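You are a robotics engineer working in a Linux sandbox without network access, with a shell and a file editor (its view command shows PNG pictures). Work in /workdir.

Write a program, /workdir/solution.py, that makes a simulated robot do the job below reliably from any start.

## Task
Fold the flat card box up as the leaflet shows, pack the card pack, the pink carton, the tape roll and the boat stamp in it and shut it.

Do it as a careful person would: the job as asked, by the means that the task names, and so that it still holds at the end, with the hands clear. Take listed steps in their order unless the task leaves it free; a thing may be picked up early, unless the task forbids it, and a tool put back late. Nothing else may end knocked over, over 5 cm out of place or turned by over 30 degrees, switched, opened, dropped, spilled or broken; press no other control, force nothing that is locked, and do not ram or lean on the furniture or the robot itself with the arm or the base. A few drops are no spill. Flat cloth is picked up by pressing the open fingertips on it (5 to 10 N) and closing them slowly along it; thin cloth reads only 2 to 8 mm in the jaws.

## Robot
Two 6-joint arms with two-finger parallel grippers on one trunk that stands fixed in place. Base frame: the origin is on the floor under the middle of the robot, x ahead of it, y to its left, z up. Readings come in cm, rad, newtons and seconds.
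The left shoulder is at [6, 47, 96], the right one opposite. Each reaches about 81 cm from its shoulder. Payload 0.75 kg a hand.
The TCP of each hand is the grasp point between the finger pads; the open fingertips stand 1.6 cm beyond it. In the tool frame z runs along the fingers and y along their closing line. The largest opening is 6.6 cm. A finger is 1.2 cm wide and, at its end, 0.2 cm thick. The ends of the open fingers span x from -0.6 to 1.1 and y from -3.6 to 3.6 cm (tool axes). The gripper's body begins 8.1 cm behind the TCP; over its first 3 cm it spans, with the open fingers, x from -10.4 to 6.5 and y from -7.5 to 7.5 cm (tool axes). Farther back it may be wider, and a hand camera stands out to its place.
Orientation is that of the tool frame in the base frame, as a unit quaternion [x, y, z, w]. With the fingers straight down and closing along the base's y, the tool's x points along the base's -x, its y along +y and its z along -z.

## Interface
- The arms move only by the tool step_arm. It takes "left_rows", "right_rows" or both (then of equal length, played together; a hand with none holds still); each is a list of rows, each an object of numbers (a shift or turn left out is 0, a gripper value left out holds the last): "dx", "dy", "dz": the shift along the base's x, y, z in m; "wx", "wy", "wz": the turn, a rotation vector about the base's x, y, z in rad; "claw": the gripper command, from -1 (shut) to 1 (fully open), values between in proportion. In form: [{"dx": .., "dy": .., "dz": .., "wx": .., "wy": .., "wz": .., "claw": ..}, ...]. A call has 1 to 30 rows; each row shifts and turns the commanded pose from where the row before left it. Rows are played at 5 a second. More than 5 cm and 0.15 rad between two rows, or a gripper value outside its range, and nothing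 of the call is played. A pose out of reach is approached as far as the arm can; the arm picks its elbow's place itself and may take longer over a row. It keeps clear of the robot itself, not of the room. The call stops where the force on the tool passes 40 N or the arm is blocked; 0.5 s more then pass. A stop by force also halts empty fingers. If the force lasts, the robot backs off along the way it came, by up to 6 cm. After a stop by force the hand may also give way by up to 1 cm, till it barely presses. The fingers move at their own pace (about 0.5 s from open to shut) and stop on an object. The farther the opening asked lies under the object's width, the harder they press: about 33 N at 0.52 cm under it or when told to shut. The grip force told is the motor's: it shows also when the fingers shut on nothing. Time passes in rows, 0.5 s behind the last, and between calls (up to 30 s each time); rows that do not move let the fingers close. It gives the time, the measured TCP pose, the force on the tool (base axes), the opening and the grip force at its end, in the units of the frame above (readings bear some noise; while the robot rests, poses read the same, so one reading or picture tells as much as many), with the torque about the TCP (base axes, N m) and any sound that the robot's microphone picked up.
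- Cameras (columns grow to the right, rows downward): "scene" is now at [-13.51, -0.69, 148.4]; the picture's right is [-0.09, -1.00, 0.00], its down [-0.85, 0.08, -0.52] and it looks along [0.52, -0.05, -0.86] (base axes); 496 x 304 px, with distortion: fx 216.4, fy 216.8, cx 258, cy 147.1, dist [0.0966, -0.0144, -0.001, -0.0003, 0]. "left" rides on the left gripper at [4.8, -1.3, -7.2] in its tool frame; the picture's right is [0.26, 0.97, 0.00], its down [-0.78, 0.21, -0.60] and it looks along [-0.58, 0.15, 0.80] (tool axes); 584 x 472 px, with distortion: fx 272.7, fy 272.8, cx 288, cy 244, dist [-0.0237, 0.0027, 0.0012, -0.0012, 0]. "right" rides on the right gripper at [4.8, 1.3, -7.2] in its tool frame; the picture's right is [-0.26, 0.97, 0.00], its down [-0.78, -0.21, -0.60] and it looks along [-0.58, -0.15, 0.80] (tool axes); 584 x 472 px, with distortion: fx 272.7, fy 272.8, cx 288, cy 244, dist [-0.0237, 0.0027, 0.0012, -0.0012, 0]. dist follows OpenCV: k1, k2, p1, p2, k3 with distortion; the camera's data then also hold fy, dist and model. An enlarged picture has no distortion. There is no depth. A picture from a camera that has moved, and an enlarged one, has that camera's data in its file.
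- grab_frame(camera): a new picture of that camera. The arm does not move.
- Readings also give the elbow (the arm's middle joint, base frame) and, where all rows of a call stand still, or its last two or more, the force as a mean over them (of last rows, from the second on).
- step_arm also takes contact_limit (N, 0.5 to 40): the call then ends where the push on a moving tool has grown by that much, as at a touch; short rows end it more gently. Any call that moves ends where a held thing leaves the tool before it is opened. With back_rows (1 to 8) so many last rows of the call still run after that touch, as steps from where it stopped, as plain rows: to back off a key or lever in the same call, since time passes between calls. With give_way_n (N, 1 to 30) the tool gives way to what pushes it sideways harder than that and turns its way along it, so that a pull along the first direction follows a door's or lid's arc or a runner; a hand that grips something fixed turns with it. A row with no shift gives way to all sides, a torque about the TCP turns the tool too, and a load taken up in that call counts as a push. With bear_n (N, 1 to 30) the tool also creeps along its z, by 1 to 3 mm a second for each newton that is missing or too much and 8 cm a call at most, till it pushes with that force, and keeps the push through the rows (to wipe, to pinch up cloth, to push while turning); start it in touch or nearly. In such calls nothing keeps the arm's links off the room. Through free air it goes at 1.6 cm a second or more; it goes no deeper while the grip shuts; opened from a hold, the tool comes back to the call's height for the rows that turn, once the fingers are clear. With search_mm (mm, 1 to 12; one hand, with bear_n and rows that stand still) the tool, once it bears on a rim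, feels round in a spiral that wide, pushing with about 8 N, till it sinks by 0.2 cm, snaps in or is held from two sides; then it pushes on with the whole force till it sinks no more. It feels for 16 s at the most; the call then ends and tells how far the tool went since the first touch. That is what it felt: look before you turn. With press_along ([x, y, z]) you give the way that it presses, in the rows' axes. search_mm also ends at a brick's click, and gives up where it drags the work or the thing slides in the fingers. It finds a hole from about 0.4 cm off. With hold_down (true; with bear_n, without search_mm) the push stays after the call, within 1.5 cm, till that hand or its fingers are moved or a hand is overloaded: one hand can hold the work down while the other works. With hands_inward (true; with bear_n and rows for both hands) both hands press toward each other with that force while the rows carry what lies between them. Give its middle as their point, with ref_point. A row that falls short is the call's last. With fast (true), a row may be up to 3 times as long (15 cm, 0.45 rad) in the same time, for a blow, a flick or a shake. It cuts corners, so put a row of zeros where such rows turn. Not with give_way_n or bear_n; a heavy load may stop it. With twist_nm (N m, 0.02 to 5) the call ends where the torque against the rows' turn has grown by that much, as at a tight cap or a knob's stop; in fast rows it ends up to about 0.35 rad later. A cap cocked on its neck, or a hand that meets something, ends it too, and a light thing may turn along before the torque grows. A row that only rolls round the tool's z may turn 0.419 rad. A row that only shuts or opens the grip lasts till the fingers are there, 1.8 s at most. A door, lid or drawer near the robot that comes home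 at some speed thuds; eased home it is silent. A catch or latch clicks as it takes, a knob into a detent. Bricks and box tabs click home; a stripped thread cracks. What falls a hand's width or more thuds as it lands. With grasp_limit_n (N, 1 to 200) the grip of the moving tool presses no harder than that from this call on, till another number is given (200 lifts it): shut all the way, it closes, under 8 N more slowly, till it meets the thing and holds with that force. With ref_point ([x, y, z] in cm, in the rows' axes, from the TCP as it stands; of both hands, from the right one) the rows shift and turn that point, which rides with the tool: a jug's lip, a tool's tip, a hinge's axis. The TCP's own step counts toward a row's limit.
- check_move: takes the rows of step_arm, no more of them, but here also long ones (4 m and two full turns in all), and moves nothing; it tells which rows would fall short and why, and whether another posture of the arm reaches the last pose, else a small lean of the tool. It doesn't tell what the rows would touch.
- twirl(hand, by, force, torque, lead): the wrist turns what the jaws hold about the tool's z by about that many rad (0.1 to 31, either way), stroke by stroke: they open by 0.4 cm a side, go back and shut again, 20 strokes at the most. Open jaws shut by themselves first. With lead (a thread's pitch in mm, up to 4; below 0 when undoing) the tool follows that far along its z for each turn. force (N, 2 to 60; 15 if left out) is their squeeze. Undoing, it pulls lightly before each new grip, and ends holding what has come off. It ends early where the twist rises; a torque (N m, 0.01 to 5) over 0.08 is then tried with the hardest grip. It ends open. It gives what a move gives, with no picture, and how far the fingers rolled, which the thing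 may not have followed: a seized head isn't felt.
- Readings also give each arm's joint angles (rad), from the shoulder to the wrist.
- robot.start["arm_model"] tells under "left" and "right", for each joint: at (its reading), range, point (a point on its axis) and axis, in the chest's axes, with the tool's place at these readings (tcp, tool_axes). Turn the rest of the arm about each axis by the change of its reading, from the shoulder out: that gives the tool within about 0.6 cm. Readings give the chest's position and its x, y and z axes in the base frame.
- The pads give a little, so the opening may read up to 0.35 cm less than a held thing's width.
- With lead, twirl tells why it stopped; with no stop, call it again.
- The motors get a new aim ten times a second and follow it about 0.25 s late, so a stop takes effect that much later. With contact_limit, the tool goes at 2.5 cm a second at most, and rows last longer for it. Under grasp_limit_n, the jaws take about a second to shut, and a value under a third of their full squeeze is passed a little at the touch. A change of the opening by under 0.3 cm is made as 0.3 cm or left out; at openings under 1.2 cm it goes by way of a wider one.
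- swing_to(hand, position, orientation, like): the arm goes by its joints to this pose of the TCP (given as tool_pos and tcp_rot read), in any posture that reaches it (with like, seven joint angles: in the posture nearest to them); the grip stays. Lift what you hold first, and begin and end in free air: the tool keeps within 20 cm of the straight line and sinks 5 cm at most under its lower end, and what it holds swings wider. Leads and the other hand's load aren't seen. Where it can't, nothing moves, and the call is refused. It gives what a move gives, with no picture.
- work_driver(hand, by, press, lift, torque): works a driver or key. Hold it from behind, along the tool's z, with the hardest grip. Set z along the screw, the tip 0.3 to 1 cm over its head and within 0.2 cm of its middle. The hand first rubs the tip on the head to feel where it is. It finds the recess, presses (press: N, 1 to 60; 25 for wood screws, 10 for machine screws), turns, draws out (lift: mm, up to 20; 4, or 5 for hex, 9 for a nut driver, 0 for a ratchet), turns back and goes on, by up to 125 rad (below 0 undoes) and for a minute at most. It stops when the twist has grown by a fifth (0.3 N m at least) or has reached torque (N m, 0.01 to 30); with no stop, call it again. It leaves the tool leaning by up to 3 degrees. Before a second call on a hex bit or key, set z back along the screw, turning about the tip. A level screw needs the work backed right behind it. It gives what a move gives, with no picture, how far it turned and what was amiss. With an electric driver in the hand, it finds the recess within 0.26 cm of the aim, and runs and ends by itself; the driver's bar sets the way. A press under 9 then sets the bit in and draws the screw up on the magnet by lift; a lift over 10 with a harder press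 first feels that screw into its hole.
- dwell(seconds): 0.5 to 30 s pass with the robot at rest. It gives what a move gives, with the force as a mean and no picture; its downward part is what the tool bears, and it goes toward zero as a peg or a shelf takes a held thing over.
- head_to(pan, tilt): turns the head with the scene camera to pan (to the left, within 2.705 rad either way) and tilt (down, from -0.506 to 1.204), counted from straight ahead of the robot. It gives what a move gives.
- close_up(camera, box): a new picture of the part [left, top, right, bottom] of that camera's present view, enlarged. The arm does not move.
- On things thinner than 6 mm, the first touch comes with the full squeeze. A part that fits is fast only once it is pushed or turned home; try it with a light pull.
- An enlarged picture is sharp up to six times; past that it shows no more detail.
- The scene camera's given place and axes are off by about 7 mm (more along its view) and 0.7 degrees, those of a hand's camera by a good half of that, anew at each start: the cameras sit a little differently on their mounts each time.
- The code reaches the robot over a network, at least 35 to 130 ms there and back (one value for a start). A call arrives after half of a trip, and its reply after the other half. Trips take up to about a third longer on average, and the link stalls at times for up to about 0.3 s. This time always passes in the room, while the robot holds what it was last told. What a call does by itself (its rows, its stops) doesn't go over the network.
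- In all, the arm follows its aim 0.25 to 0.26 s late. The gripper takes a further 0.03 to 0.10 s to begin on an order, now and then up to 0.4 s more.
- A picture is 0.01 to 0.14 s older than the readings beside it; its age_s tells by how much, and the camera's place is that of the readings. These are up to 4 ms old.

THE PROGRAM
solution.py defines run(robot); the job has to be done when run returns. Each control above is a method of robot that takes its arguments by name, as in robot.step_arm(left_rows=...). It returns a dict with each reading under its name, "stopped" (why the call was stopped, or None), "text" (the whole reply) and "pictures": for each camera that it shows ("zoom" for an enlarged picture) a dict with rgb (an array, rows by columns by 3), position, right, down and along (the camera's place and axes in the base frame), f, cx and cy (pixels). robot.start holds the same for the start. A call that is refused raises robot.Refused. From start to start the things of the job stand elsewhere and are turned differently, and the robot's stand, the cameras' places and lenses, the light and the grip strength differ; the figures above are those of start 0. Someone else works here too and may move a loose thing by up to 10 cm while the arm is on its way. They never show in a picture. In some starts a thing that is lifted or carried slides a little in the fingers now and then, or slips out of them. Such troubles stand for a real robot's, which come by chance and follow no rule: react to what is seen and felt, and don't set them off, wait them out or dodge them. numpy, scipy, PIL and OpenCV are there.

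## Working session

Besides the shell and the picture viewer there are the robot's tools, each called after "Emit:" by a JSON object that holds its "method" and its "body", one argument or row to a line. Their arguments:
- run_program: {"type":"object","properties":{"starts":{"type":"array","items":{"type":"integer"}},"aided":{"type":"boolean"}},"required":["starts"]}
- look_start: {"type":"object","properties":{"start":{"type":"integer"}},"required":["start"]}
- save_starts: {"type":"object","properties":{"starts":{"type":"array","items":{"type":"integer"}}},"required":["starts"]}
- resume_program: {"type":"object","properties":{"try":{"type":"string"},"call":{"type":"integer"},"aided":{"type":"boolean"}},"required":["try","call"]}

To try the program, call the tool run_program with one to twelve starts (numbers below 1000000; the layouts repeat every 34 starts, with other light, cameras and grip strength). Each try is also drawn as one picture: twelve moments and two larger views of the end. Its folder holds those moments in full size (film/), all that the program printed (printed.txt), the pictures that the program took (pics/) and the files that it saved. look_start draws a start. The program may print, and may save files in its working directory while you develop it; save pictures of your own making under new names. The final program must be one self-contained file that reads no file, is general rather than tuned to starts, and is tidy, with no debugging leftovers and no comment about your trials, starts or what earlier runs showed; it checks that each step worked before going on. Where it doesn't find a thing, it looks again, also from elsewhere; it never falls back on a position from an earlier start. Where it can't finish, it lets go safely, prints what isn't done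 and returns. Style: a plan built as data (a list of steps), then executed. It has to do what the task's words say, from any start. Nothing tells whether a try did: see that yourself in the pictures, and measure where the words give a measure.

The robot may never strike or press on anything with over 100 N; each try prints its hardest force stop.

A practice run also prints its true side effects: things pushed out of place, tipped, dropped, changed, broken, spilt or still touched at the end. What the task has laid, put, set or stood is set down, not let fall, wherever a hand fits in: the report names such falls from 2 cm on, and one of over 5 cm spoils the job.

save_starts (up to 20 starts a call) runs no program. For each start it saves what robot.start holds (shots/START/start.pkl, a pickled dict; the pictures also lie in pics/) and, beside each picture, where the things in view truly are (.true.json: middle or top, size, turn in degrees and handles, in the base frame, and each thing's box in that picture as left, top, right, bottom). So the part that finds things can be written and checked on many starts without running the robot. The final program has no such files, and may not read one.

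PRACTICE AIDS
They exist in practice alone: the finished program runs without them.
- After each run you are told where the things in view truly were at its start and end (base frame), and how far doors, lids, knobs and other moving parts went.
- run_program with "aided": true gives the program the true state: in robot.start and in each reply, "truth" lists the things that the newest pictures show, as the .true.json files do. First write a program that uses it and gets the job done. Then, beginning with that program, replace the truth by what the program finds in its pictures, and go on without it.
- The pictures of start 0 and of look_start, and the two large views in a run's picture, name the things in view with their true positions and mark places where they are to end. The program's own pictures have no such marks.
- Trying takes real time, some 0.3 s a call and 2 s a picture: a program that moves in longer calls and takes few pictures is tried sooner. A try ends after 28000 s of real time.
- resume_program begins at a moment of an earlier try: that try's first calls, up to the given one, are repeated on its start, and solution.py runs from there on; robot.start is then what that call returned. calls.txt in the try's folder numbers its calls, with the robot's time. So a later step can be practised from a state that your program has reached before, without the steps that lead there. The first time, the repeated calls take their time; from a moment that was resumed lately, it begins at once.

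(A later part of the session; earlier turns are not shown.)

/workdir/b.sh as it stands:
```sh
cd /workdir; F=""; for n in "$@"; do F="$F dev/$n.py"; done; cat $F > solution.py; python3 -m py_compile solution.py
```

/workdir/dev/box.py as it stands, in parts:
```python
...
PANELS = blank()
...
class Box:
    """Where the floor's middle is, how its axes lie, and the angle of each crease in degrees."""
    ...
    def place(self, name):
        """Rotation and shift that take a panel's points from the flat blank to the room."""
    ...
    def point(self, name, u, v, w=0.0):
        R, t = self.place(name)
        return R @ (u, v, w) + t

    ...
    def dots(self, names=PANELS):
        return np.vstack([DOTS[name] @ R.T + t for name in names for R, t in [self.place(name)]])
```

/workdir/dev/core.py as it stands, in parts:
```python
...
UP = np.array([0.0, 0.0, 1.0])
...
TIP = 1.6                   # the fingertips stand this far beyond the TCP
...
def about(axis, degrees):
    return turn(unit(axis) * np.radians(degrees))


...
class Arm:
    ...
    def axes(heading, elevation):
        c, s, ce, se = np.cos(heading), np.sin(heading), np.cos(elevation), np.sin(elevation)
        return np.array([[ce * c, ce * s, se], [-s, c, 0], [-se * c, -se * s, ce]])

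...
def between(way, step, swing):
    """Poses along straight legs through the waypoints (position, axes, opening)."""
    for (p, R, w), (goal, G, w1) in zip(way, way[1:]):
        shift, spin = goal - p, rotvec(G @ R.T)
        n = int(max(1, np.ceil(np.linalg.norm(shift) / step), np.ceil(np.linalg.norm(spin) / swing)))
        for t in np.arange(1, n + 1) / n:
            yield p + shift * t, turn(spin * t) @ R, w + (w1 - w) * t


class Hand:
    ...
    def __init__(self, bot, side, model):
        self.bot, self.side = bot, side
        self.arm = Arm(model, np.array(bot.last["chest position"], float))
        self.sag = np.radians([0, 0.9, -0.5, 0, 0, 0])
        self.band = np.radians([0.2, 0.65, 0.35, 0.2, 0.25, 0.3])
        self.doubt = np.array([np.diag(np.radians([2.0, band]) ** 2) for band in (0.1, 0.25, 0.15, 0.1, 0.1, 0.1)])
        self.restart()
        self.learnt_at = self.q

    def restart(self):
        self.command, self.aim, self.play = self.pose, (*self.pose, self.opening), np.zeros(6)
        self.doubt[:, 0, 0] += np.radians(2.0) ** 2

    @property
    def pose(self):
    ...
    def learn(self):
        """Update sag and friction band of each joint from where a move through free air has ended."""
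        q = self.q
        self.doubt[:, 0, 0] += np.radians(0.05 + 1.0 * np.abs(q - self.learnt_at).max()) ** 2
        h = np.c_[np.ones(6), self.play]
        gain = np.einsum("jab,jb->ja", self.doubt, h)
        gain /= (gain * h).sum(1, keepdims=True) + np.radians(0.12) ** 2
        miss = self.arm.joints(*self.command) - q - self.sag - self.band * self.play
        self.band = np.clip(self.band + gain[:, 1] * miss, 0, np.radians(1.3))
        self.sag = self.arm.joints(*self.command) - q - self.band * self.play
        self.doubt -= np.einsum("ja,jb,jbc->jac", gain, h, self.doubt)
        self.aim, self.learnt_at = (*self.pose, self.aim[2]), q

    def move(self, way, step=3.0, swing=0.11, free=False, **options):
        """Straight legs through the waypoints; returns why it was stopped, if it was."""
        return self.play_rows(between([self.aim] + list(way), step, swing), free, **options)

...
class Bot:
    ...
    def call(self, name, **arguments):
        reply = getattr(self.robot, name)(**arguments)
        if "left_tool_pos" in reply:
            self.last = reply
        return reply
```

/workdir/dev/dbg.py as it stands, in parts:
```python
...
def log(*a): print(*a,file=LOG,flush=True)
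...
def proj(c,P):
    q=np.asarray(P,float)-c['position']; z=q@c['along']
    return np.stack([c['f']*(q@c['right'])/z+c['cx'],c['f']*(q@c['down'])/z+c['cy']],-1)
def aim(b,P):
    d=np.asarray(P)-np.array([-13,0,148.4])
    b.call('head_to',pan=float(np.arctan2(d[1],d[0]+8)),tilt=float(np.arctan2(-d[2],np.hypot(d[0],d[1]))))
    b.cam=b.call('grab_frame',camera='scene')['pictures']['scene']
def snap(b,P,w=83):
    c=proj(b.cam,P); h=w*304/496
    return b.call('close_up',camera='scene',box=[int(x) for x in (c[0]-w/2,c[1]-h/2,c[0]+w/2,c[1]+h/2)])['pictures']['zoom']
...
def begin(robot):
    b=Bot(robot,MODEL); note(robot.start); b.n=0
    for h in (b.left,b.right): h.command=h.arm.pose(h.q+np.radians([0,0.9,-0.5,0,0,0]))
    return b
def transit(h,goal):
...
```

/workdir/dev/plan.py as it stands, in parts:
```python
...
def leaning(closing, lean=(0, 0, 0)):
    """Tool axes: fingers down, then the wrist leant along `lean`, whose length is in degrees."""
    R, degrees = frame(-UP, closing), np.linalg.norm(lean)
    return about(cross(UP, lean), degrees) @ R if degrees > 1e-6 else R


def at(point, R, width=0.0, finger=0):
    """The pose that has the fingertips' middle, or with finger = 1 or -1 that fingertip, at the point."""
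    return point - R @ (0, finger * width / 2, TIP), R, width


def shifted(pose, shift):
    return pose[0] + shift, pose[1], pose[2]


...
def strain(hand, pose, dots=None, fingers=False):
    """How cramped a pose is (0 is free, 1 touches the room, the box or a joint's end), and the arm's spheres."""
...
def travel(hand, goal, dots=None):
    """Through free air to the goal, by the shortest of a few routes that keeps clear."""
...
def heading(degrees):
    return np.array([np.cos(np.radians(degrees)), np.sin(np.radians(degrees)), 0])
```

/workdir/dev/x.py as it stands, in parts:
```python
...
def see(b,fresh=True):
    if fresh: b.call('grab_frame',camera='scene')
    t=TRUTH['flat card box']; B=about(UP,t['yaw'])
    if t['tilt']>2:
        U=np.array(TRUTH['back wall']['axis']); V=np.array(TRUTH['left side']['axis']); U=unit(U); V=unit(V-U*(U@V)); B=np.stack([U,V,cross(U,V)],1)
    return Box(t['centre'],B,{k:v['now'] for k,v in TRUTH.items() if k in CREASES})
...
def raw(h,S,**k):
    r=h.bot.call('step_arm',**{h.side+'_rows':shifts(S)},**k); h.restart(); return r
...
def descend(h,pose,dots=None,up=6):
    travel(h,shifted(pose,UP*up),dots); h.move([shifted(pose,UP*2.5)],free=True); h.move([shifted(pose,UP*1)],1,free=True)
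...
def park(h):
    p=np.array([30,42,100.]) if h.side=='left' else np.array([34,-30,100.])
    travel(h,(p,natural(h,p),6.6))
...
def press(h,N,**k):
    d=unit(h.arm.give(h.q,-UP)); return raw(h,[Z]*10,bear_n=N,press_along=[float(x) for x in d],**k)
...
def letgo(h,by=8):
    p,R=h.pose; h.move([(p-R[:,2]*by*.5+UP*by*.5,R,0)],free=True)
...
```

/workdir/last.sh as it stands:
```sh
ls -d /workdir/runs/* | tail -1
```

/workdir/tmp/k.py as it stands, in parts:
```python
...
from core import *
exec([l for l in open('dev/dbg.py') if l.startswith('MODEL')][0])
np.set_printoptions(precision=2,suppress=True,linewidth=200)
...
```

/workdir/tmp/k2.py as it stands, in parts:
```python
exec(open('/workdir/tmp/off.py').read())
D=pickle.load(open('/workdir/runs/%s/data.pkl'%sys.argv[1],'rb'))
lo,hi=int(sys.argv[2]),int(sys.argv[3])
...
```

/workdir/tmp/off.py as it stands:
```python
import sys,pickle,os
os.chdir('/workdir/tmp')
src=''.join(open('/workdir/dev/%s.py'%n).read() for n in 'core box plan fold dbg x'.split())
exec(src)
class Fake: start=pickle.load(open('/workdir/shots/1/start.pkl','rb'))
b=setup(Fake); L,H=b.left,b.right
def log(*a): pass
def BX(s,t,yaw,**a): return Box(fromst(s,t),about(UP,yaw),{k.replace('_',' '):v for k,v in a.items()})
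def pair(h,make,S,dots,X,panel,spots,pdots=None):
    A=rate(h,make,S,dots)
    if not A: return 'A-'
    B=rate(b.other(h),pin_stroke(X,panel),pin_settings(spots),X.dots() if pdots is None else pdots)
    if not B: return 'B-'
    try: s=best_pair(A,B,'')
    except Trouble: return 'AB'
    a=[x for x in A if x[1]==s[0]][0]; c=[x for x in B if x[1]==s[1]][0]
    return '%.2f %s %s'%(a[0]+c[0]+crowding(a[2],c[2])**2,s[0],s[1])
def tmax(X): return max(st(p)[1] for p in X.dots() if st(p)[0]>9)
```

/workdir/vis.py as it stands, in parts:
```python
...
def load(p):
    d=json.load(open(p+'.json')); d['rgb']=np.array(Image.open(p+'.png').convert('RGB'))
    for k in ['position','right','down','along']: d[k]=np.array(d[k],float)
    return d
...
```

View /workdir/runs/031_start1/film.png

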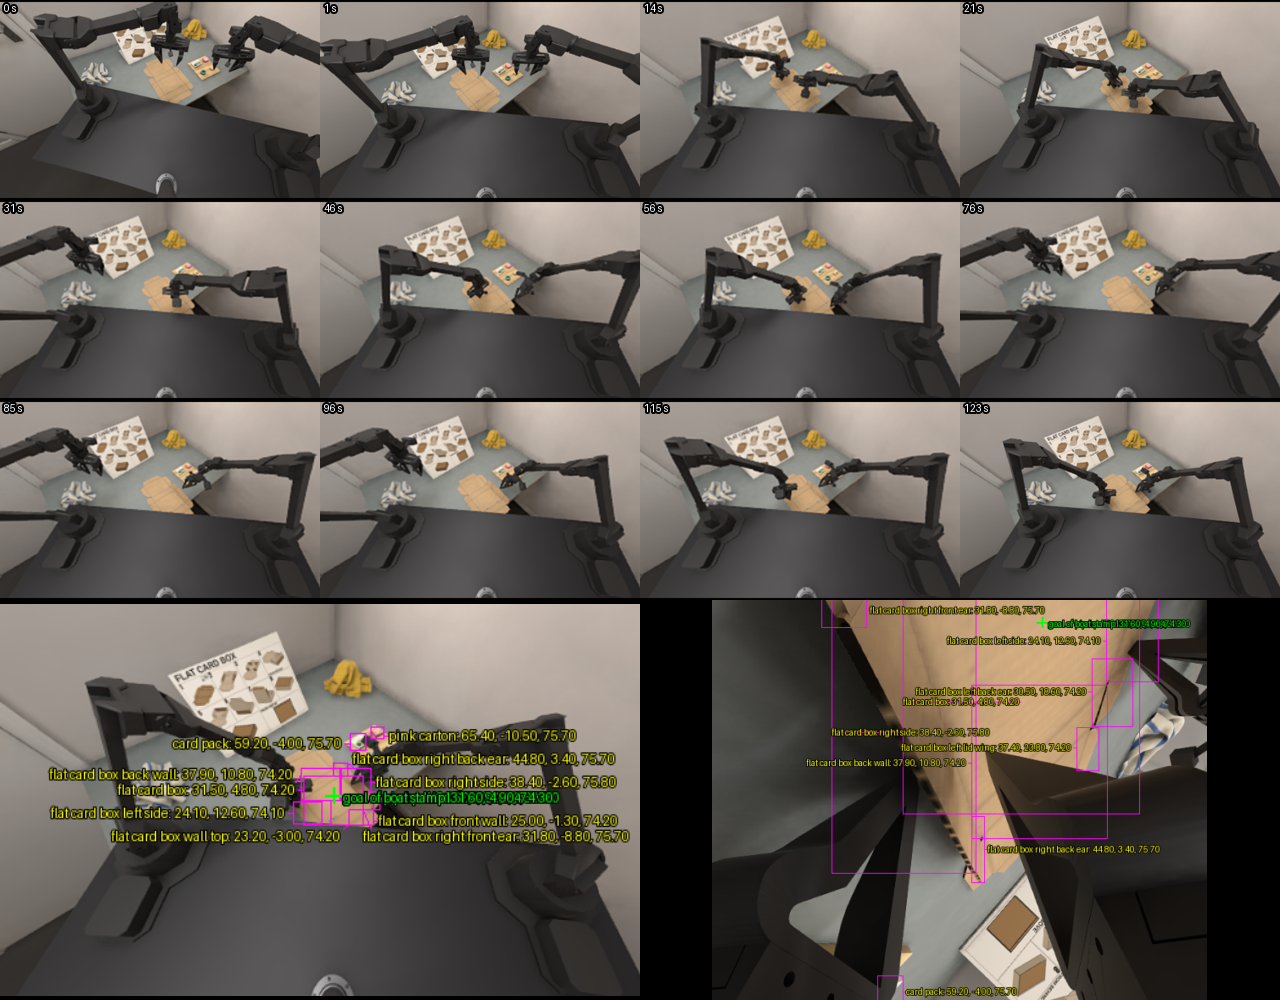

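```bash
cd /workdir; python3 - <<'EOF'
s=open('dev/core.py').read()
s=s.replace('''        self.restart()
        self.learnt_at = self.q

    def restart(self):
        self.command, self.aim, self.play = self.pose, (*self.pose, self.opening), np.zeros(6)
        self.doubt[:, 0, 0] += np.radians(2.0) ** 2
''','''        self.restart()
        self.learnt_at = self.q

    def restart(self):
        """Go on from the measured pose after a call that has moved the command by itself."""
        self.aim, self.play, self.lost = (*self.pose, self.opening), np.zeros(6), True
        self.command = self.arm.pose(self.q + self.sag)
''')
s=s.replace('''        q = self.q
        self.doubt[:, 0, 0] +=''','''        q = self.q
        if self.lost:
            self.command, self.lost = self.arm.pose(q + self.sag + self.band * self.play), False
        self.doubt[:, 0, 0] +=''')
s=s.replace("np.radians([2.0, band])","np.radians([0.3, band])")
open('dev/core.py','w').write(s)
s=open('dev/dbg.py').read()
s=s.replace("    for h in (b.left,b.right): h.command=h.arm.pose(h.q+np.radians([0,0.9,-0.5,0,0,0]))\n","")
open('dev/dbg.py','w').write(s)
EOF
cat > dev/e17.py <<'EOF'
def job(b):
    L,H=b.left,b.right; park(L); park(H); X=see(b); U,V,W=X.axes.T
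    P=X.point('floor',5,-4,0.14)
    def shot(h,tag):
        p,R=h.pose; z=snap(b,p+R[:,2]*TIP,83); c=b.call('grab_frame',camera=h.side)['pictures'][h.side]
        DATA.append(dict(tag=tag,zoom=z,cam=c,pose=h.pose,aim=h.aim,F=h.force,truth=dict(TRUTH),side=h.side,w=h.opening)); log(tag,h.pose[0]-h.aim[0],h.force,np.degrees(h.sag),np.degrees(h.band))
    for h in (H,L):
        sg=1 if h is H else -1; Y=np.array([0,-sg,0.])
        for cl,lean in (([1,0,0],Z),([1,0,0],Y*30),([1,0,0],Y*45),([1,0,0],np.array([25,-20*sg,0])),([1,0,0],np.array([-25,-20*sg,0])),([0,1,0],Z),([0,-1,0],Z),([-1,0,0],Z),([-1,0,0],Y*30)):
            try:
                pose=at(P+UP*2.5,leaning(cl,lean)); travel(h,shifted(pose,UP*5)); h.move([pose],free=True); shot(h,'free')
                h.move([shifted(pose,UP*5)],free=True)
            except Trouble as e: log(e)
        if h is H:
            pose=at(X.point('floor',5,-7,.14),leaning([1,0,0])); descend(h,pose); press(h,25); shot(h,'pressed')
            for d in ([0,-1,0],[0,-1,0],[0,1,0],[0,1,0],[0,1,0],[0,1,0],[0,-2,0],[1,0,0],[1,0,0],[-2,0,0],[-2,0,0]):
                raw(h,[np.array(d)*.25]*4); shot(h,'side %s'%d)
            letgo(h)
        park(h)
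EOF
./b.sh core box plan fold dbg x y e17
```

```text
(no output)
```

Emit:
{"method": "run_program", "body": {
  "starts": [1],
  "aided": true
}}

```text
start 1: the program ran to its end; ended at 150 s after 115 calls; force stops 0; side effects: none; picture: runs/032_start1/film.png
truly, at the start (base frame, cm): flat card box middle [37.4, 11.7, 74.1], turned -44.0 degrees; card pack middle [59.2, -4.0, 75.7], turned -43.0 degrees; flat card box inside top [37.5, 11.8, 74.3], turned -44.0 degrees; pink carton middle [65.4, -10.5, 75.7], turned -54.0 degrees; tape roll middle [52.0, -10.2, 75.7], turned 133.0 degrees; boat stamp middle [57.8, -16.4, 75.7], turned -37.0 degrees; flat card box right front ear middle [38.8, -2.3, 74.1], turned to -0.0 degrees (shut 90.0, open 0.0); flat card box left front ear middle [23.4, 12.8, 74.1], turned to -0.0 degrees (shut 90.0, open 0.0); flat card box front wall middle [31.3, 5.4, 74.1], turned to -0.0 degrees (shut 90.0, open 0.0); flat card box wall top middle [29.5, 3.6, 74.1], turned to -0.0 degrees (shut 90.0, open 0.0); flat card box inner wall middle [27.8, 1.9, 74.1], turned to 0.0 degrees (shut 90.0, open 0.0); flat card box left side middle [29.7, 19.3, 74.1], turned to 0.0 degrees (shut 90.0, open 0.0); flat card box left back ear middle [35.8, 25.5, 74.1], turned to 0.0 degrees (shut 90.0, open 0.0); flat card box right side middle [45.2, 4.2, 74.1], turned to 0.0 degrees (shut 90.0, open 0.0); flat card box back wall middle [43.6, 18.0, 74.1], turned to -0.0 degrees (shut 90.0, open 0.0); goods board middle [58.0, -10.0, 74.4], turned -47.0 degrees
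truly, at the end (base frame, cm): flat card box middle [35.8, 10.3, 74.2], turned -46.0 degrees; card pack middle [59.2, -4.0, 75.7], turned -43.0 degrees; flat card box inside top [36.0, 10.4, 74.3], turned -46.0 degrees; pink carton middle [65.4, -10.5, 75.7], turned -54.0 degrees; tape roll middle [52.0, -10.2, 75.7], turned 133.0 degrees; boat stamp middle [57.8, -16.4, 75.7], turned -37.0 degrees; flat card box left lid wing middle [41.6, 29.4, 74.2], turned to -0.0 degrees (shut 90.0, open 0.0); flat card box left back ear middle [34.7, 24.1, 74.2], turned to -0.0 degrees (shut 90.0, open 0.0); striped hand towel middle [29.0, 66.1, 75.7], its own corners [[32.5, 55.5, 74.3], [21.1, 64.1, 74.1], [29.4, 71.5, 79.1], [36.8, 68.2, 74.1]], 36% lying open; flat card box left side middle [28.4, 18.1, 74.2], turned to 0.2 degrees (shut 90.0, open 0.0); flat card box right front ear middle [36.8, -3.8, 74.2], turned to 0.5 degrees (shut 90.0, open 0.0); flat card box lid middle [48.2, 22.1, 74.2], turned to 0.1 degrees (shut 90.0, open 0.0); flat card box lid flap middle [53.9, 27.5, 74.1], turned to 0.0 degrees (shut 90.0, open 0.0); flat card box back wall middle [42.2, 16.4, 74.2], turned to -0.2 degrees (shut 90.0, open 0.0); goods board middle [58.0, -10.0, 74.4], turned -47.0 degrees; flat card box left front ear middle [21.9, 11.8, 74.2], turned to 0.6 degrees (shut 90.0, open 0.0)
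truly, parts that move: flat card box right front ear turns from 90 (shut) to 0 (open) degrees: -0 at the start, -0 to 0.5 on the way, 0.5 at the end; flat card box left front ear turns from 90 (shut) to 0 (open) degrees: -0 at the start, -0 to 0.6 on the way, 0.6 at the end; flat card box front wall turns from 90 (shut) to 0 (open) degrees: -0 at the start, -0 to 0.6 on the way, 0.1 at the end; flat card box wall top turns from 90 (shut) to 0 (open) degrees: -0 at the start, -0 to -0 on the way, 0 at the end; flat card box inner wall turns from 90 (shut) to 0 (open) degrees: 0 at the start, 0 to 0 on the way, 0 at the end; flat card box left side turns from 90 (shut) to 0 (open) degrees: 0 at the start, 0 to 0.2 on the way, 0.2 at the end; flat card box left back ear turns from 90 (shut) to 0 (open) degrees: 0 at the start, 0 to 0 on the way, -0 at the end; flat card box right side turns from 90 (shut) to 0 (open) degrees: 0 at the start, 0 to 0.1 on the way, 0.1 at the end
```

```bash
cd /workdir; cat $(./last.sh)/log.txt | cut -c1-220; cat > tmp/k3.py <<'EOF'
exec(open('/workdir/tmp/off.py').read())
D=[d for d in pickle.load(open('/workdir/runs/%s/data.pkl'%sys.argv[1],'rb')) if 'zoom' in d]
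T=[]
for i,d in enumerate(D):
    z=d['zoom']; p,R=d['pose']; im=np.ascontiguousarray(z['rgb'][...,::-1]); c=proj(z,p+R[:,2]*TIP); e=proj(z,p-R[:,2]*4)
    cv2.circle(im,tuple(int(x) for x in c),2,(0,0,255),-1); cv2.circle(im,tuple(int(x) for x in e),2,(0,255,0),-1)
    x,y=int(c[0]),int(c[1]); t=im[y-80:y+60,x-70:x+70].copy(); cv2.putText(t,str(i),(2,12),0,.45,(255,255,0)); T.append(t)
print(z['f']/np.linalg.norm(p-z['position']),'px/cm')
while len(T)%8: T.append(T[0]*0)
cv2.imwrite('/workdir/tmp/a.png',cv2.resize(np.vstack([np.hstack(T[i:i+8]) for i in range(0,len(T),8)]),None,fx=1.3,fy=1.3))
EOF
python3 tmp/k3.py $(basename $(./last.sh))
```

```text
the right arm can't get to [38.  4. 84.]
free [0. 0. 0.] [0.3 1.1 2.8] [ 0.06  0.87 -1.1  -0.81  0.8   0.66] [0.11 0.65 0.27 0.2  0.25 0.08]
free [0. 0. 0.] [1.2 1.6 2.6] [-0.01  1.16 -1.37 -2.15  0.45  2.32] [0.1  0.9  0.41 0.14 0.25 0.04]
the right arm can't get to [38.  6. 83.]
free [0. 0. 0.] [-2.5 -2.5  3. ] [ 0.09  1.21 -1.29 -0.19  0.79 -0.28] [0.07 0.85 0.31 0.05 0.18 0.  ]
the right arm can't get to [38.  5. 83.]
the right arm can't get to [38.  5. 83.]
the right arm can't get to [38.  5. 83.]
free [0. 0. 0.] [0.9 1.9 2.8] [-0.33  1.37 -0.56  0.72  0.18 -0.55] [0.08 0.87 0.29 0.14 0.19 0.07]
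pressed [0. 0. 0.] [ 2.2  2.4 28.7] [-0.15  0.85 -2.33 -0.18  1.65  0.03] [0.08 0.85 0.32 0.17 0.21 0.08]
side [0, -1, 0] [0. 0. 0.] [ 8.6 15.1 19.1] [-0.15  0.85 -2.33 -0.18  1.65  0.03] [0.08 0.85 0.32 0.17 0.21 0.08]
side [0, -1, 0] [0. 0. 0.] [ 8.3 16.4 20.2] [-0.15  0.85 -2.33 -0.18  1.65  0.03] [0.08 0.85 0.32 0.17 0.21 0.08]
side [0, 1, 0] [0. 0. 0.] [ -7.5 -11.7  25.1] [-0.15  0.85 -2.33 -0.18  1.65  0.03] [0.08 0.85 0.32 0.17 0.21 0.08]
side [0, 1, 0] [0. 0. 0.] [-10.  -18.1  27.4] [-0.15  0.85 -2.33 -0.18  1.65  0.03] [0.08 0.85 0.32 0.17 0.21 0.08]
side [0, 1, 0] [0. 0. 0.] [ -9.3 -19.2  27.5] [-0.15  0.85 -2.33 -0.18  1.65  0.03] [0.08 0.85 0.32 0.17 0.21 0.08]
side [0, 1, 0] [0. 0. 0.] [ -9.2 -19.2  27.3] [-0.15  0.85 -2.33 -0.18  1.65  0.03] [0.08 0.85 0.32 0.17 0.21 0.08]
side [0, -2, 0] [0. 0. 0.] [ 9.6 15.5 18.8] [-0.15  0.85 -2.33 -0.18  1.65  0.03] [0.08 0.85 0.32 0.17 0.21 0.08]
side [1, 0, 0] [0. 0. 0.] [-5.2 -5.6 21.8] [-0.15  0.85 -2.33 -0.18  1.65  0.03] [0.08 0.85 0.32 0.17 0.21 0.08]
side [1, 0, 0] [0. 0. 0.] [-13.5 -15.4  25.2] [-0.15  0.85 -2.33 -0.18  1.65  0.03] [0.08 0.85 0.32 0.17 0.21 0.08]
side [-2, 0, 0] [0. 0. 0.] [ 8.6 16.  19.4] [-0.15  0.85 -2.33 -0.18  1.65  0.03] [0.08 0.85 0.32 0.17 0.21 0.08]
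side [-2, 0, 0] [0. 0. 0.] [11.6 14.4 20.3] [-0.15  0.85 -2.33 -0.18  1.65  0.03] [0.08 0.85 0.32 0.17 0.21 0.08]
free [0. 0. 0.] [ 0.6 -0.5  2.6] [ 0.07  1.81  0.41  0.01 -1.21 -0.07] [0.11 0.59 0.56 0.19 0.25 0.24]
free [0. 0. 0.] [ 0.  -0.1  2.6] [ 0.09  1.52 -0.08 -1.12 -0.03  0.23] [0.11 0.85 0.54 0.2  0.36 0.24]
free [0. 0. 0.] [-5.5  3.7  4. ] [ 0.16  1.72  0.31 -1.58  0.42  0.74] [0.11 0.84 0.52 0.2  0.31 0.16]
free [0. 0. 0.] [ 1.  -1.1  2.4] [ 0.13  2.2   0.8  -0.93 -0.95  0.42] [0.11 0.82 0.52 0.22 0.32 0.15]
free [0. 0. 0.] [-0.2  0.7  3. ] [ 0.04  1.32 -0.34  1.61 -0.61 -1.57] [0.11 0.78 0.58 0.22 0.37 0.15]
free [0. 0. 0.] [ 0.8 -0.9  2.5] [-0.27  1.37 -1.07  0.74  0.85 -0.48] [0.11 0.8  0.51 0.25 0.3  0.19]
free [0. 0. 0.] [-1.5  2.8  2.4] [ 0.26  0.76 -1.91 -1.04  1.76  0.3 ] [0.11 0.86 0.48 0.27 0.26 0.19]
free [0. 0. 0.] [ 0.7 -1.3  3.2] [-0.25  0.62 -2.27  0.31  2.23 -0.57] [0.11 0.89 0.46 0.26 0.23 0.19]
free [0. 0. 0.] [0.9 0.1 3.5] [-0.45  1.74 -0.91  2.92  0.67 -3.59] [0.12 0.88 0.42 0.25 0.2  0.18]
end 115
12.777928409933187 px/cm
```

View /workdir/tmp/a.png

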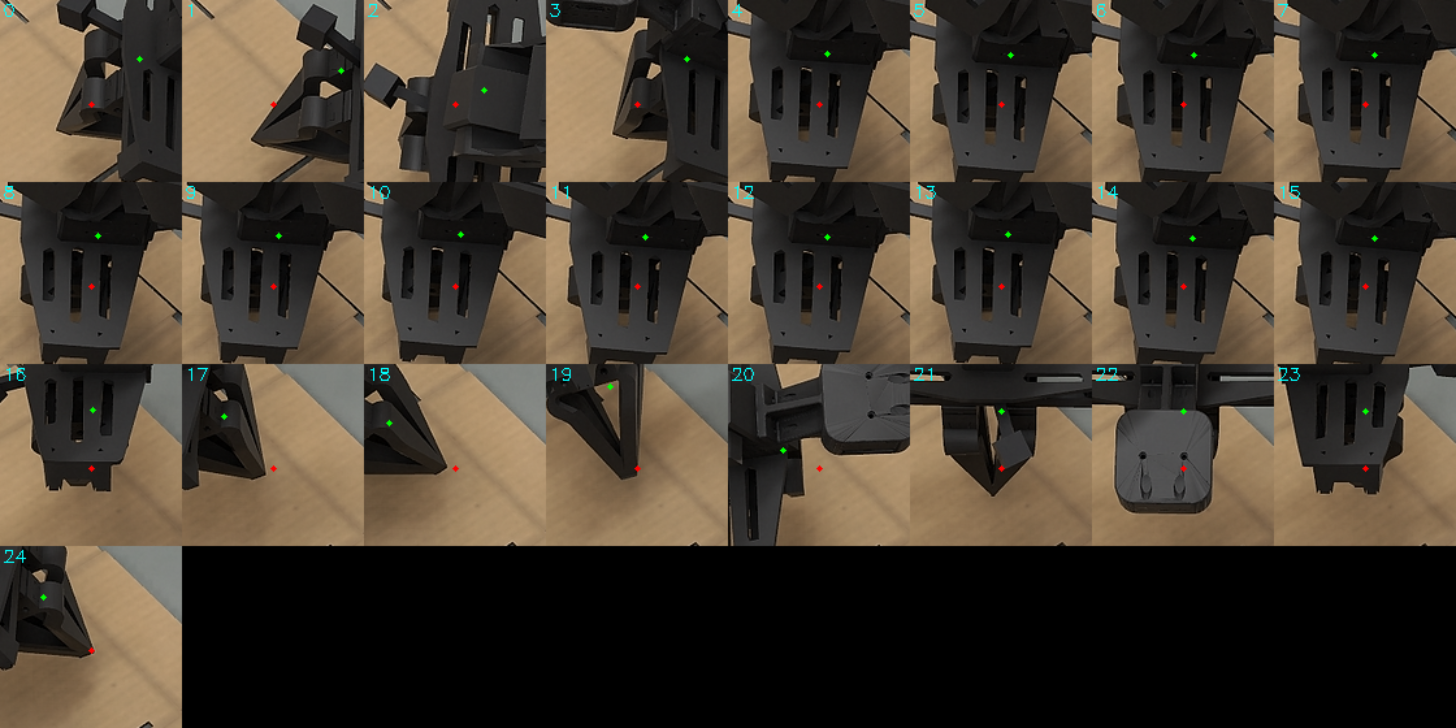

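```bash
cd /workdir; cat > tmp/k4.py <<'EOF'
exec(open('/workdir/tmp/off.py').read())
D=[d for d in pickle.load(open('/workdir/runs/032_start1/data.pkl','rb')) if 'zoom' in d]
print({k:(v if k!='rgb' else v.shape) for k,v in D[0]['cam'].items()})
print({k:(v if k!='rgb' else v.shape) for k,v in D[0]['zoom'].items()})
T=[]
for i in (0,1,3,4,17,21):
    d=D[i]; c=d['cam']; im=np.ascontiguousarray(c['rgb'][...,::-1]); t=d['truth']['flat card box']; X=Box(t['centre'],about(UP,t['yaw']))
    for n,p in PANELS.items():
        R,o=X.place(n); P=p[3]@R.T+o+UP*.18
        for a,e in zip(P,np.roll(P,-1,0)):
            S=a+(e-a)*np.linspace(0,1,20)[:,None]; S=S[(S-c['position'])@c['along']>2]
            for q in proj(c,S):
                if abs(q).max()<2000: cv2.circle(im,(int(q[0]),int(q[1])),1,(0,0,255),-1)
    T.append(im)
cv2.imwrite('/workdir/tmp/a.png',cv2.resize(np.vstack([np.hstack(T[i:i+3]) for i in (0,3)]),None,fx=.85,fy=.85,interpolation=cv2.INTER_AREA))
EOF
python3 tmp/k4.py
```

```text
{'position': array([39.81,  4.97, 87.01]), 'right': array([ 0.97, -0.22, -0.13]), 'down': array([-0.21, -0.97,  0.12]), 'along': array([-0.15, -0.09, -0.98]), 'f': 272.7, 'cx': 288.0, 'cy': 244.0, 'fy': 272.8, 'dist': array([-0.02,  0.  ,  0.  , -0.  ,  0.  ]), 'model': 'radial', 'age_s': 0.026, 'rgb': (472, 584, 3)}
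{'position': array([-13.42,   0.69, 148.49]), 'right': array([ 0.09, -1.  ,  0.  ]), 'down': array([-0.85, -0.08, -0.53]), 'along': array([ 0.53,  0.05, -0.85]), 'f': 1119.9, 'cx': 244.9, 'cy': 236.6, 'age_s': 0.036, 'rgb': (305, 496, 3)}
```

View /workdir/tmp/a.png

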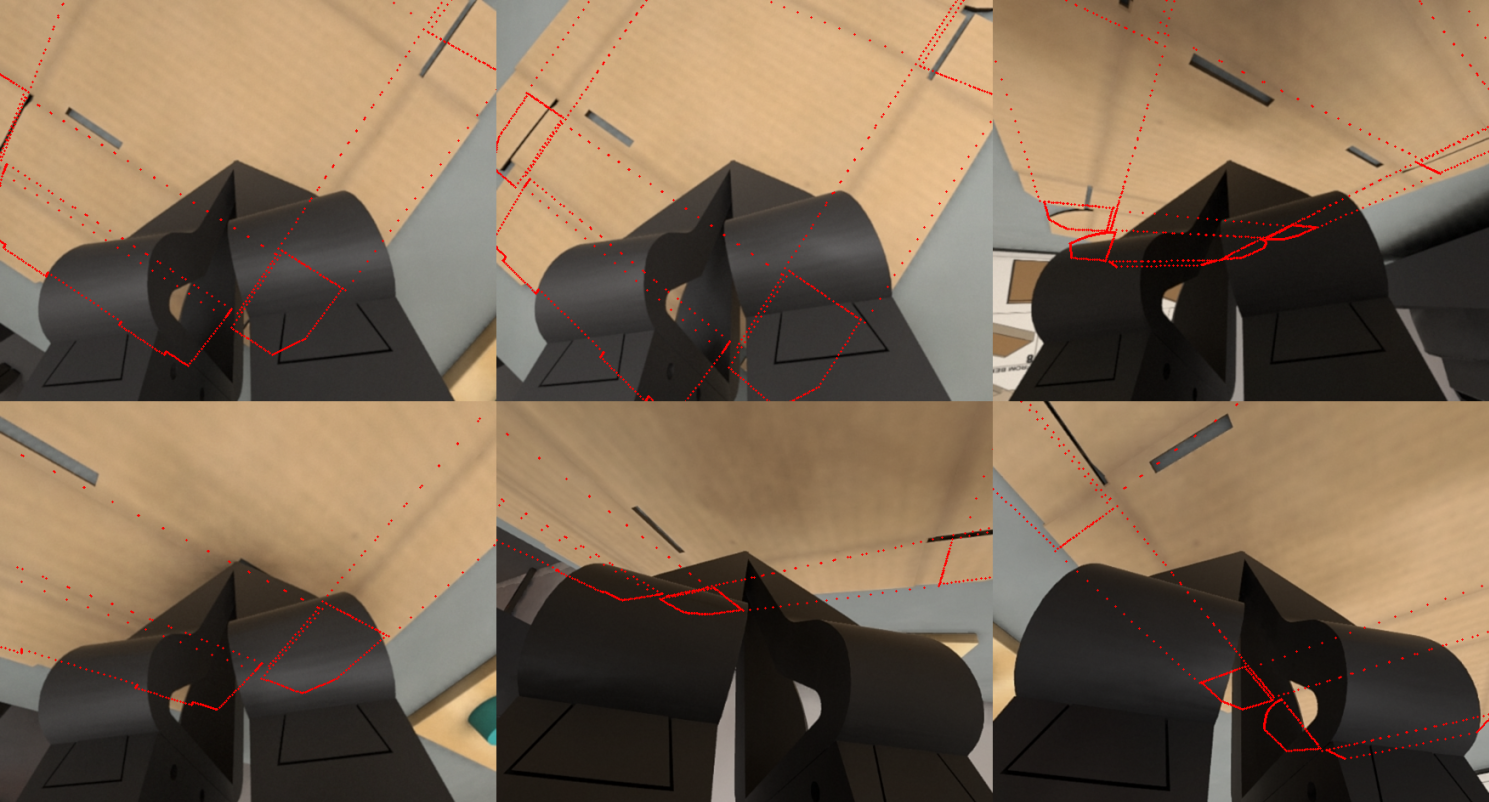

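```bash
cd /workdir; cat > dev/e18.py <<'EOF'
def job(b):
    L,H=b.left,b.right; park(L); park(H); X=see(b); rng=np.random.default_rng(int(X.middle[0]*10))
    for w in (130,110): DATA.append(dict(tag='scene',pic=snap(b,X.middle+X.axes[:,1]*4,w),truth=dict(TRUTH)))
    rim=X.dots(); al=np.array([-0.58,0,0.8])
    for h in (H,L):
        n=0
        while n<36:
            P=np.array([rng.uniform(24,46),rng.uniform(-14,12) if h is H else rng.uniform(-2,28),rng.uniform(80,90)])
            pose=at(P,leaning(heading(rng.uniform(0,360)),heading(rng.uniform(0,360))*rng.uniform(0,48)),6.6)
            if strain(h,pose,rim,True)[0]>0.5: continue
            p,R,_=pose; q=(rim-p)@R-[4.8,0,-7.2]; d=q@al; a=q[:,1]/d; c=(q@[-0.8,0,-0.58])/d
            if ((d>0)&(abs(a)<1)&(c>-0.85)&(c<0.1)).mean()<0.6: continue
            try: travel(h,pose,rim)
            except Trouble as e: log(e); continue
            r=b.call('grab_frame',camera=h.side); n+=1
            DATA.append(dict(tag='hand',cam=r['pictures'][h.side],pose=h.pose,play=h.play,truth=dict(TRUTH),side=h.side,joints=b.last[h.side+'_joint angles'],command=h.command,F=h.force))
        park(h)
EOF
./b.sh core box plan fold dbg x y e18
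```

```text
(no output)
```

Emit:
{"method": "run_program", "body": {
  "starts": [1,2,42],
  "aided": true
}}

```text
start 1: the program ran to its end; ended at 432 s after 175 calls; force stops 0; side effects: none; picture: runs/033_start1/film.png
truly, at the start (base frame, cm): flat card box middle [37.4, 11.7, 74.1], turned -44.0 degrees; card pack middle [59.2, -4.0, 75.7], turned -43.0 degrees; flat card box inside top [37.5, 11.8, 74.3], turned -44.0 degrees; pink carton middle [65.4, -10.5, 75.7], turned -54.0 degrees; tape roll middle [52.0, -10.2, 75.7], turned 133.0 degrees; boat stamp middle [57.8, -16.4, 75.7], turned -37.0 degrees; flat card box right front ear middle [38.8, -2.3, 74.1], turned to -0.0 degrees (shut 90.0, open 0.0); flat card box left front ear middle [23.4, 12.8, 74.1], turned to -0.0 degrees (shut 90.0, open 0.0); flat card box front wall middle [31.3, 5.4, 74.1], turned to -0.0 degrees (shut 90.0, open 0.0); flat card box wall top middle [29.5, 3.6, 74.1], turned to -0.0 degrees (shut 90.0, open 0.0); flat card box inner wall middle [27.8, 1.9, 74.1], turned to 0.0 degrees (shut 90.0, open 0.0); flat card box left side middle [29.7, 19.3, 74.1], turned to 0.0 degrees (shut 90.0, open 0.0); flat card box left back ear middle [35.8, 25.5, 74.1], turned to 0.0 degrees (shut 90.0, open 0.0); flat card box right side middle [45.2, 4.2, 74.1], turned to 0.0 degrees (shut 90.0, open 0.0); flat card box back wall middle [43.6, 18.0, 74.1], turned to -0.0 degrees (shut 90.0, open 0.0); goods board middle [58.0, -10.0, 74.4], turned -47.0 degrees
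truly, at the end (base frame, cm): flat card box middle [37.4, 11.7, 74.1], turned -44.0 degrees; card pack middle [59.2, -4.0, 75.7], turned -43.0 degrees; flat card box inside top [37.5, 11.8, 74.3], turned -44.0 degrees; pink carton middle [65.4, -10.5, 75.7], turned -54.0 degrees; tape roll middle [52.0, -10.2, 75.7], turned 133.0 degrees; boat stamp middle [57.8, -16.4, 75.7], turned -37.0 degrees; flat card box left lid wing middle [42.5, 31.0, 74.1], turned to 0.0 degrees (shut 90.0, open 0.0); flat card box left back ear middle [35.8, 25.5, 74.1], turned to 0.0 degrees (shut 90.0, open 0.0); flat card box left side middle [29.7, 19.3, 74.1], turned to 0.0 degrees (shut 90.0, open 0.0); striped hand towel middle [29.0, 66.1, 75.7], its own corners [[32.5, 55.5, 74.3], [21.1, 64.1, 74.1], [29.4, 71.5, 79.1], [36.8, 68.2, 74.1]], 36% lying open; flat card box lid middle [49.4, 24.0, 74.1], turned to -0.0 degrees (shut 90.0, open 0.0); flat card box back wall middle [43.6, 18.0, 74.1], turned to -0.0 degrees (shut 90.0, open 0.0); flat card box lid flap middle [54.9, 29.6, 74.1], turned to 0.0 degrees (shut 90.0, open 0.0); flat card box right front ear middle [38.8, -2.3, 74.1], turned to -0.0 degrees (shut 90.0, open 0.0); flat card box left front ear middle [23.4, 12.8, 74.1], turned to -0.0 degrees (shut 90.0, open 0.0); goods board middle [58.0, -10.0, 74.4], turned -47.0 degrees
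truly, parts that move: flat card box right front ear turns from 90 (shut) to 0 (open) degrees: -0 at the start, -0 to -0 on the way, -0 at the end; flat card box left front ear turns from 90 (shut) to 0 (open) degrees: -0 at the start, -0 to -0 on the way, -0 at the end; flat card box front wall turns from 90 (shut) to 0 (open) degrees: -0 at the start, -0 to -0 on the way, -0 at the end; flat card box wall top turns from 90 (shut) to 0 (open) degrees: -0 at the start, -0 to -0 on the way, -0 at the end; flat card box inner wall turns from 90 (shut) to 0 (open) degrees: 0 at the start, 0 to 0 on the way, 0 at the end; flat card box left side turns from 90 (shut) to 0 (open) degrees: 0 at the start, 0 to 0 on the way, 0 at the end; flat card box left back ear turns from 90 (shut) to 0 (open) degrees: 0 at the start, 0 to 0 on the way, 0 at the end; flat card box right side turns from 90 (shut) to 0 (open) degrees: 0 at the start, 0 to 0 on the way, 0 at the end

start 2: the program ran to its end; ended at 437 s after 176 calls; force stops 0; side effects: none; picture: runs/033_start2/film.png
truly, at the start (base frame, cm): flat card box middle [36.9, 12.2, 74.1], turned -53.0 degrees; card pack middle [60.3, -2.9, 75.7], turned -55.0 degrees; flat card box inside top [37.1, 12.3, 74.3], turned -53.0 degrees; pink carton middle [65.0, -10.6, 75.7], turned -66.0 degrees; tape roll middle [51.9, -7.4, 75.7], turned 121.0 degrees; boat stamp middle [56.3, -14.7, 75.7], turned -49.0 degrees; flat card box front wall middle [29.9, 6.9, 74.1], turned to -0.0 degrees (shut 90.0, open 0.0); flat card box wall top middle [27.9, 5.4, 74.1], turned to -0.0 degrees (shut 90.0, open 0.0); flat card box right front ear middle [36.3, -1.8, 74.1], turned to -0.0 degrees (shut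 90.0, open 0.0); flat card box inner wall middle [26.0, 3.9, 74.1], turned to 0.0 degrees (shut 90.0, open 0.0); flat card box right side middle [43.5, 3.6, 74.1], turned to 0.0 degrees (shut 90.0, open 0.0); flat card box left side middle [30.3, 20.8, 74.1], turned to 0.0 degrees (shut 90.0, open 0.0); flat card box left front ear middle [23.2, 15.3, 74.1], turned to -0.0 degrees (shut 90.0, open 0.0); flat card box back wall middle [43.9, 17.6, 74.1], turned to -0.0 degrees (shut 90.0, open 0.0); flat card box right back ear middle [50.4, 9.0, 74.1], turned to 0.0 degrees (shut 90.0, open 0.0); goods board middle [57.8, -8.5, 74.4], turned -59.0 degrees
truly, at the end (base frame, cm): flat card box middle [36.9, 12.2, 74.1], turned -53.0 degrees; card pack middle [60.3, -2.9, 75.7], turned -55.0 degrees; flat card box inside top [37.1, 12.3, 74.3], turned -53.0 degrees; pink carton middle [65.0, -10.6, 75.7], turned -66.0 degrees; tape roll middle [51.9, -7.4, 75.7], turned 121.0 degrees; boat stamp middle [56.3, -14.7, 75.7], turned -49.0 degrees; flat card box left back ear middle [37.3, 26.1, 74.1], turned to 0.0 degrees (shut 90.0, open 0.0); flat card box left lid wing middle [44.8, 30.6, 74.1], turned to 0.0 degrees (shut 90.0, open 0.0); flat card box left side middle [30.3, 20.8, 74.1], turned to 0.0 degrees (shut 90.0, open 0.0); striped hand towel middle [29.0, 66.1, 75.7], its own corners [[32.5, 55.5, 74.3], [21.1, 64.1, 74.1], [29.4, 71.5, 79.1], [36.8, 68.2, 74.1]], 36% lying open; flat card box left front ear middle [23.2, 15.3, 74.1], turned to -0.0 degrees (shut 90.0, open 0.0); flat card box back wall middle [43.9, 17.6, 74.1], turned to -0.0 degrees (shut 90.0, open 0.0); flat card box lid middle [50.5, 22.6, 74.1], turned to -0.0 degrees (shut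 90.0, open 0.0); flat card box right front ear middle [36.3, -1.8, 74.1], turned to -0.0 degrees (shut 90.0, open 0.0); flat card box lid flap middle [56.8, 27.4, 74.1], turned to 0.0 degrees (shut 90.0, open 0.0); card box leaflet middle [66.7, 41.5, 87.3], turned -57.0 degrees
truly, parts that move: flat card box front wall turns from 90 (shut) to 0 (open) degrees: -0 at the start, -0 to -0 on the way, -0 at the end; flat card box wall top turns from 90 (shut) to 0 (open) degrees: -0 at the start, -0 to -0 on the way, -0 at the end; flat card box right front ear turns from 90 (shut) to 0 (open) degrees: -0 at the start, -0 to -0 on the way, -0 at the end; flat card box inner wall turns from 90 (shut) to 0 (open) degrees: 0 at the start, 0 to 0 on the way, 0 at the end; flat card box right side turns from 90 (shut) to 0 (open) degrees: 0 at the start, 0 to 0 on the way, 0 at the end; flat card box left side turns from 90 (shut) to 0 (open) degrees: 0 at the start, 0 to 0 on the way, 0 at the end; flat card box left front ear turns from 90 (shut) to 0 (open) degrees: -0 at the start, -0 to -0 on the way, -0 at the end; flat card box back wall turns from 90 (shut) to 0 (open) degrees: -0 at the start, -0 to -0 on the way, -0 at the end

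start 42: the program ran to its end; ended at 417 s after 172 calls; force stops 0; side effects: none; picture: runs/033_start42/film.png
truly, at the start (base frame, cm): flat card box middle [36.8, 10.5, 74.1], turned -38.0 degrees; card pack middle [58.7, -2.2, 75.7], turned -54.0 degrees; flat card box inside top [36.9, 10.6, 74.3], turned -38.0 degrees; pink carton middle [63.5, -9.8, 75.7], turned -65.0 degrees; tape roll middle [50.4, -6.8, 75.7], turned 122.0 degrees; boat stamp middle [54.9, -14.0, 75.7], turned -48.0 degrees; flat card box left side middle [28.2, 17.1, 74.1], turned to 0.0 degrees (shut 90.0, open 0.0); flat card box front wall middle [31.3, 3.5, 74.1], turned to -0.0 degrees (shut 90.0, open 0.0); flat card box wall top middle [29.8, 1.5, 74.1], turned to -0.0 degrees (shut 90.0, open 0.0); flat card box back wall middle [42.2, 17.4, 74.1], turned to -0.0 degrees (shut 90.0, open 0.0); flat card box left front ear middle [22.7, 10.0, 74.1], turned to -0.0 degrees (shut 90.0, open 0.0); flat card box left back ear middle [33.6, 24.0, 74.1], turned to 0.0 degrees (shut 90.0, open 0.0); flat card box inner wall middle [28.3, -0.4, 74.1], turned to 0.0 degrees (shut 90.0, open 0.0); flat card box right side middle [45.3, 3.8, 74.1], turned to 0.0 degrees (shut 90.0, open 0.0); flat card box right front ear middle [39.7, -3.3, 74.1], turned to -0.0 degrees (shut 90.0, open 0.0); flat card box right back ear middle [50.7, 10.7, 74.1], turned to 0.0 degrees (shut 90.0, open 0.0)
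truly, at the end (base frame, cm): flat card box middle [36.8, 10.5, 74.1], turned -38.0 degrees; card pack middle [58.7, -2.2, 75.7], turned -54.0 degrees; flat card box inside top [36.9, 10.6, 74.3], turned -38.0 degrees; pink carton middle [63.5, -9.8, 75.7], turned -65.0 degrees; tape roll middle [50.4, -6.8, 75.7], turned 122.0 degrees; boat stamp middle [54.9, -14.0, 75.7], turned -48.0 degrees; flat card box left lid wing middle [39.7, 30.2, 74.1], turned to 0.0 degrees (shut 90.0, open 0.0); flat card box left back ear middle [33.6, 24.0, 74.1], turned to 0.0 degrees (shut 90.0, open 0.0); flat card box left side middle [28.2, 17.1, 74.1], turned to 0.0 degrees (shut 90.0, open 0.0); striped hand towel middle [29.0, 66.1, 75.7], its own corners [[32.5, 55.5, 74.3], [21.1, 64.1, 74.1], [29.4, 71.5, 79.1], [36.8, 68.2, 74.1]], 36% lying open; flat card box lid middle [47.3, 24.0, 74.1], turned to -0.0 degrees (shut 90.0, open 0.0); flat card box lid flap middle [52.1, 30.2, 74.1], turned to 0.0 degrees (shut 90.0, open 0.0); flat card box back wall middle [42.2, 17.4, 74.1], turned to -0.0 degrees (shut 90.0, open 0.0); flat card box right front ear middle [39.7, -3.3, 74.1], turned to -0.0 degrees (shut 90.0, open 0.0); flat card box inner wall middle [28.3, -0.4, 74.1], turned to 0.0 degrees (shut 90.0, open 0.0); flat card box left front ear middle [22.7, 10.0, 74.1], turned to -0.0 degrees (shut 90.0, open 0.0)
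truly, parts that move: flat card box left side turns from 90 (shut) to 0 (open) degrees: 0 at the start, 0 to 0 on the way, 0 at the end; flat card box front wall turns from 90 (shut) to 0 (open) degrees: -0 at the start, -0 to -0 on the way, -0 at the end; flat card box wall top turns from 90 (shut) to 0 (open) degrees: -0 at the start, -0 to -0 on the way, -0 at the end; flat card box back wall turns from 90 (shut) to 0 (open) degrees: -0 at the start, -0 to -0 on the way, -0 at the end; flat card box left front ear turns from 90 (shut) to 0 (open) degrees: -0 at the start, -0 to -0 on the way, -0 at the end; flat card box left back ear turns from 90 (shut) to 0 (open) degrees: 0 at the start, 0 to 0 on the way, 0 at the end; flat card box inner wall turns from 90 (shut) to 0 (open) degrees: 0 at the start, 0 to 0 on the way, 0 at the end; flat card box right side turns from 90 (shut) to 0 (open) degrees: 0 at the start, 0 to 0 on the way, 0 at the end
```

```bash
cd /workdir; ls runs | tail -3; for r in $(ls runs | tail -3); do tail -3 runs/$r/log.txt; done; cat > tmp/k4.py <<'EOF'
exec(open('/workdir/tmp/off.py').read())
T=[]
for r in sorted(os.listdir('/workdir/runs'))[-3:]:
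    D=[d for d in pickle.load(open('/workdir/runs/%s/data.pkl'%r,'rb')) if d['tag']=='hand']
    T+=[D[i]['cam']['rgb'][...,::-1] for i in (3,50)]
cv2.imwrite('/workdir/tmp/a.png',cv2.resize(np.vstack([np.hstack(T[i::2]) for i in (0,1)]),None,fx=.85,fy=.85,interpolation=cv2.INTER_AREA))
EOF
python3 tmp/k4.py
```

```text
033_start1
033_start2
033_start42
end 175
end 176
end 172
```

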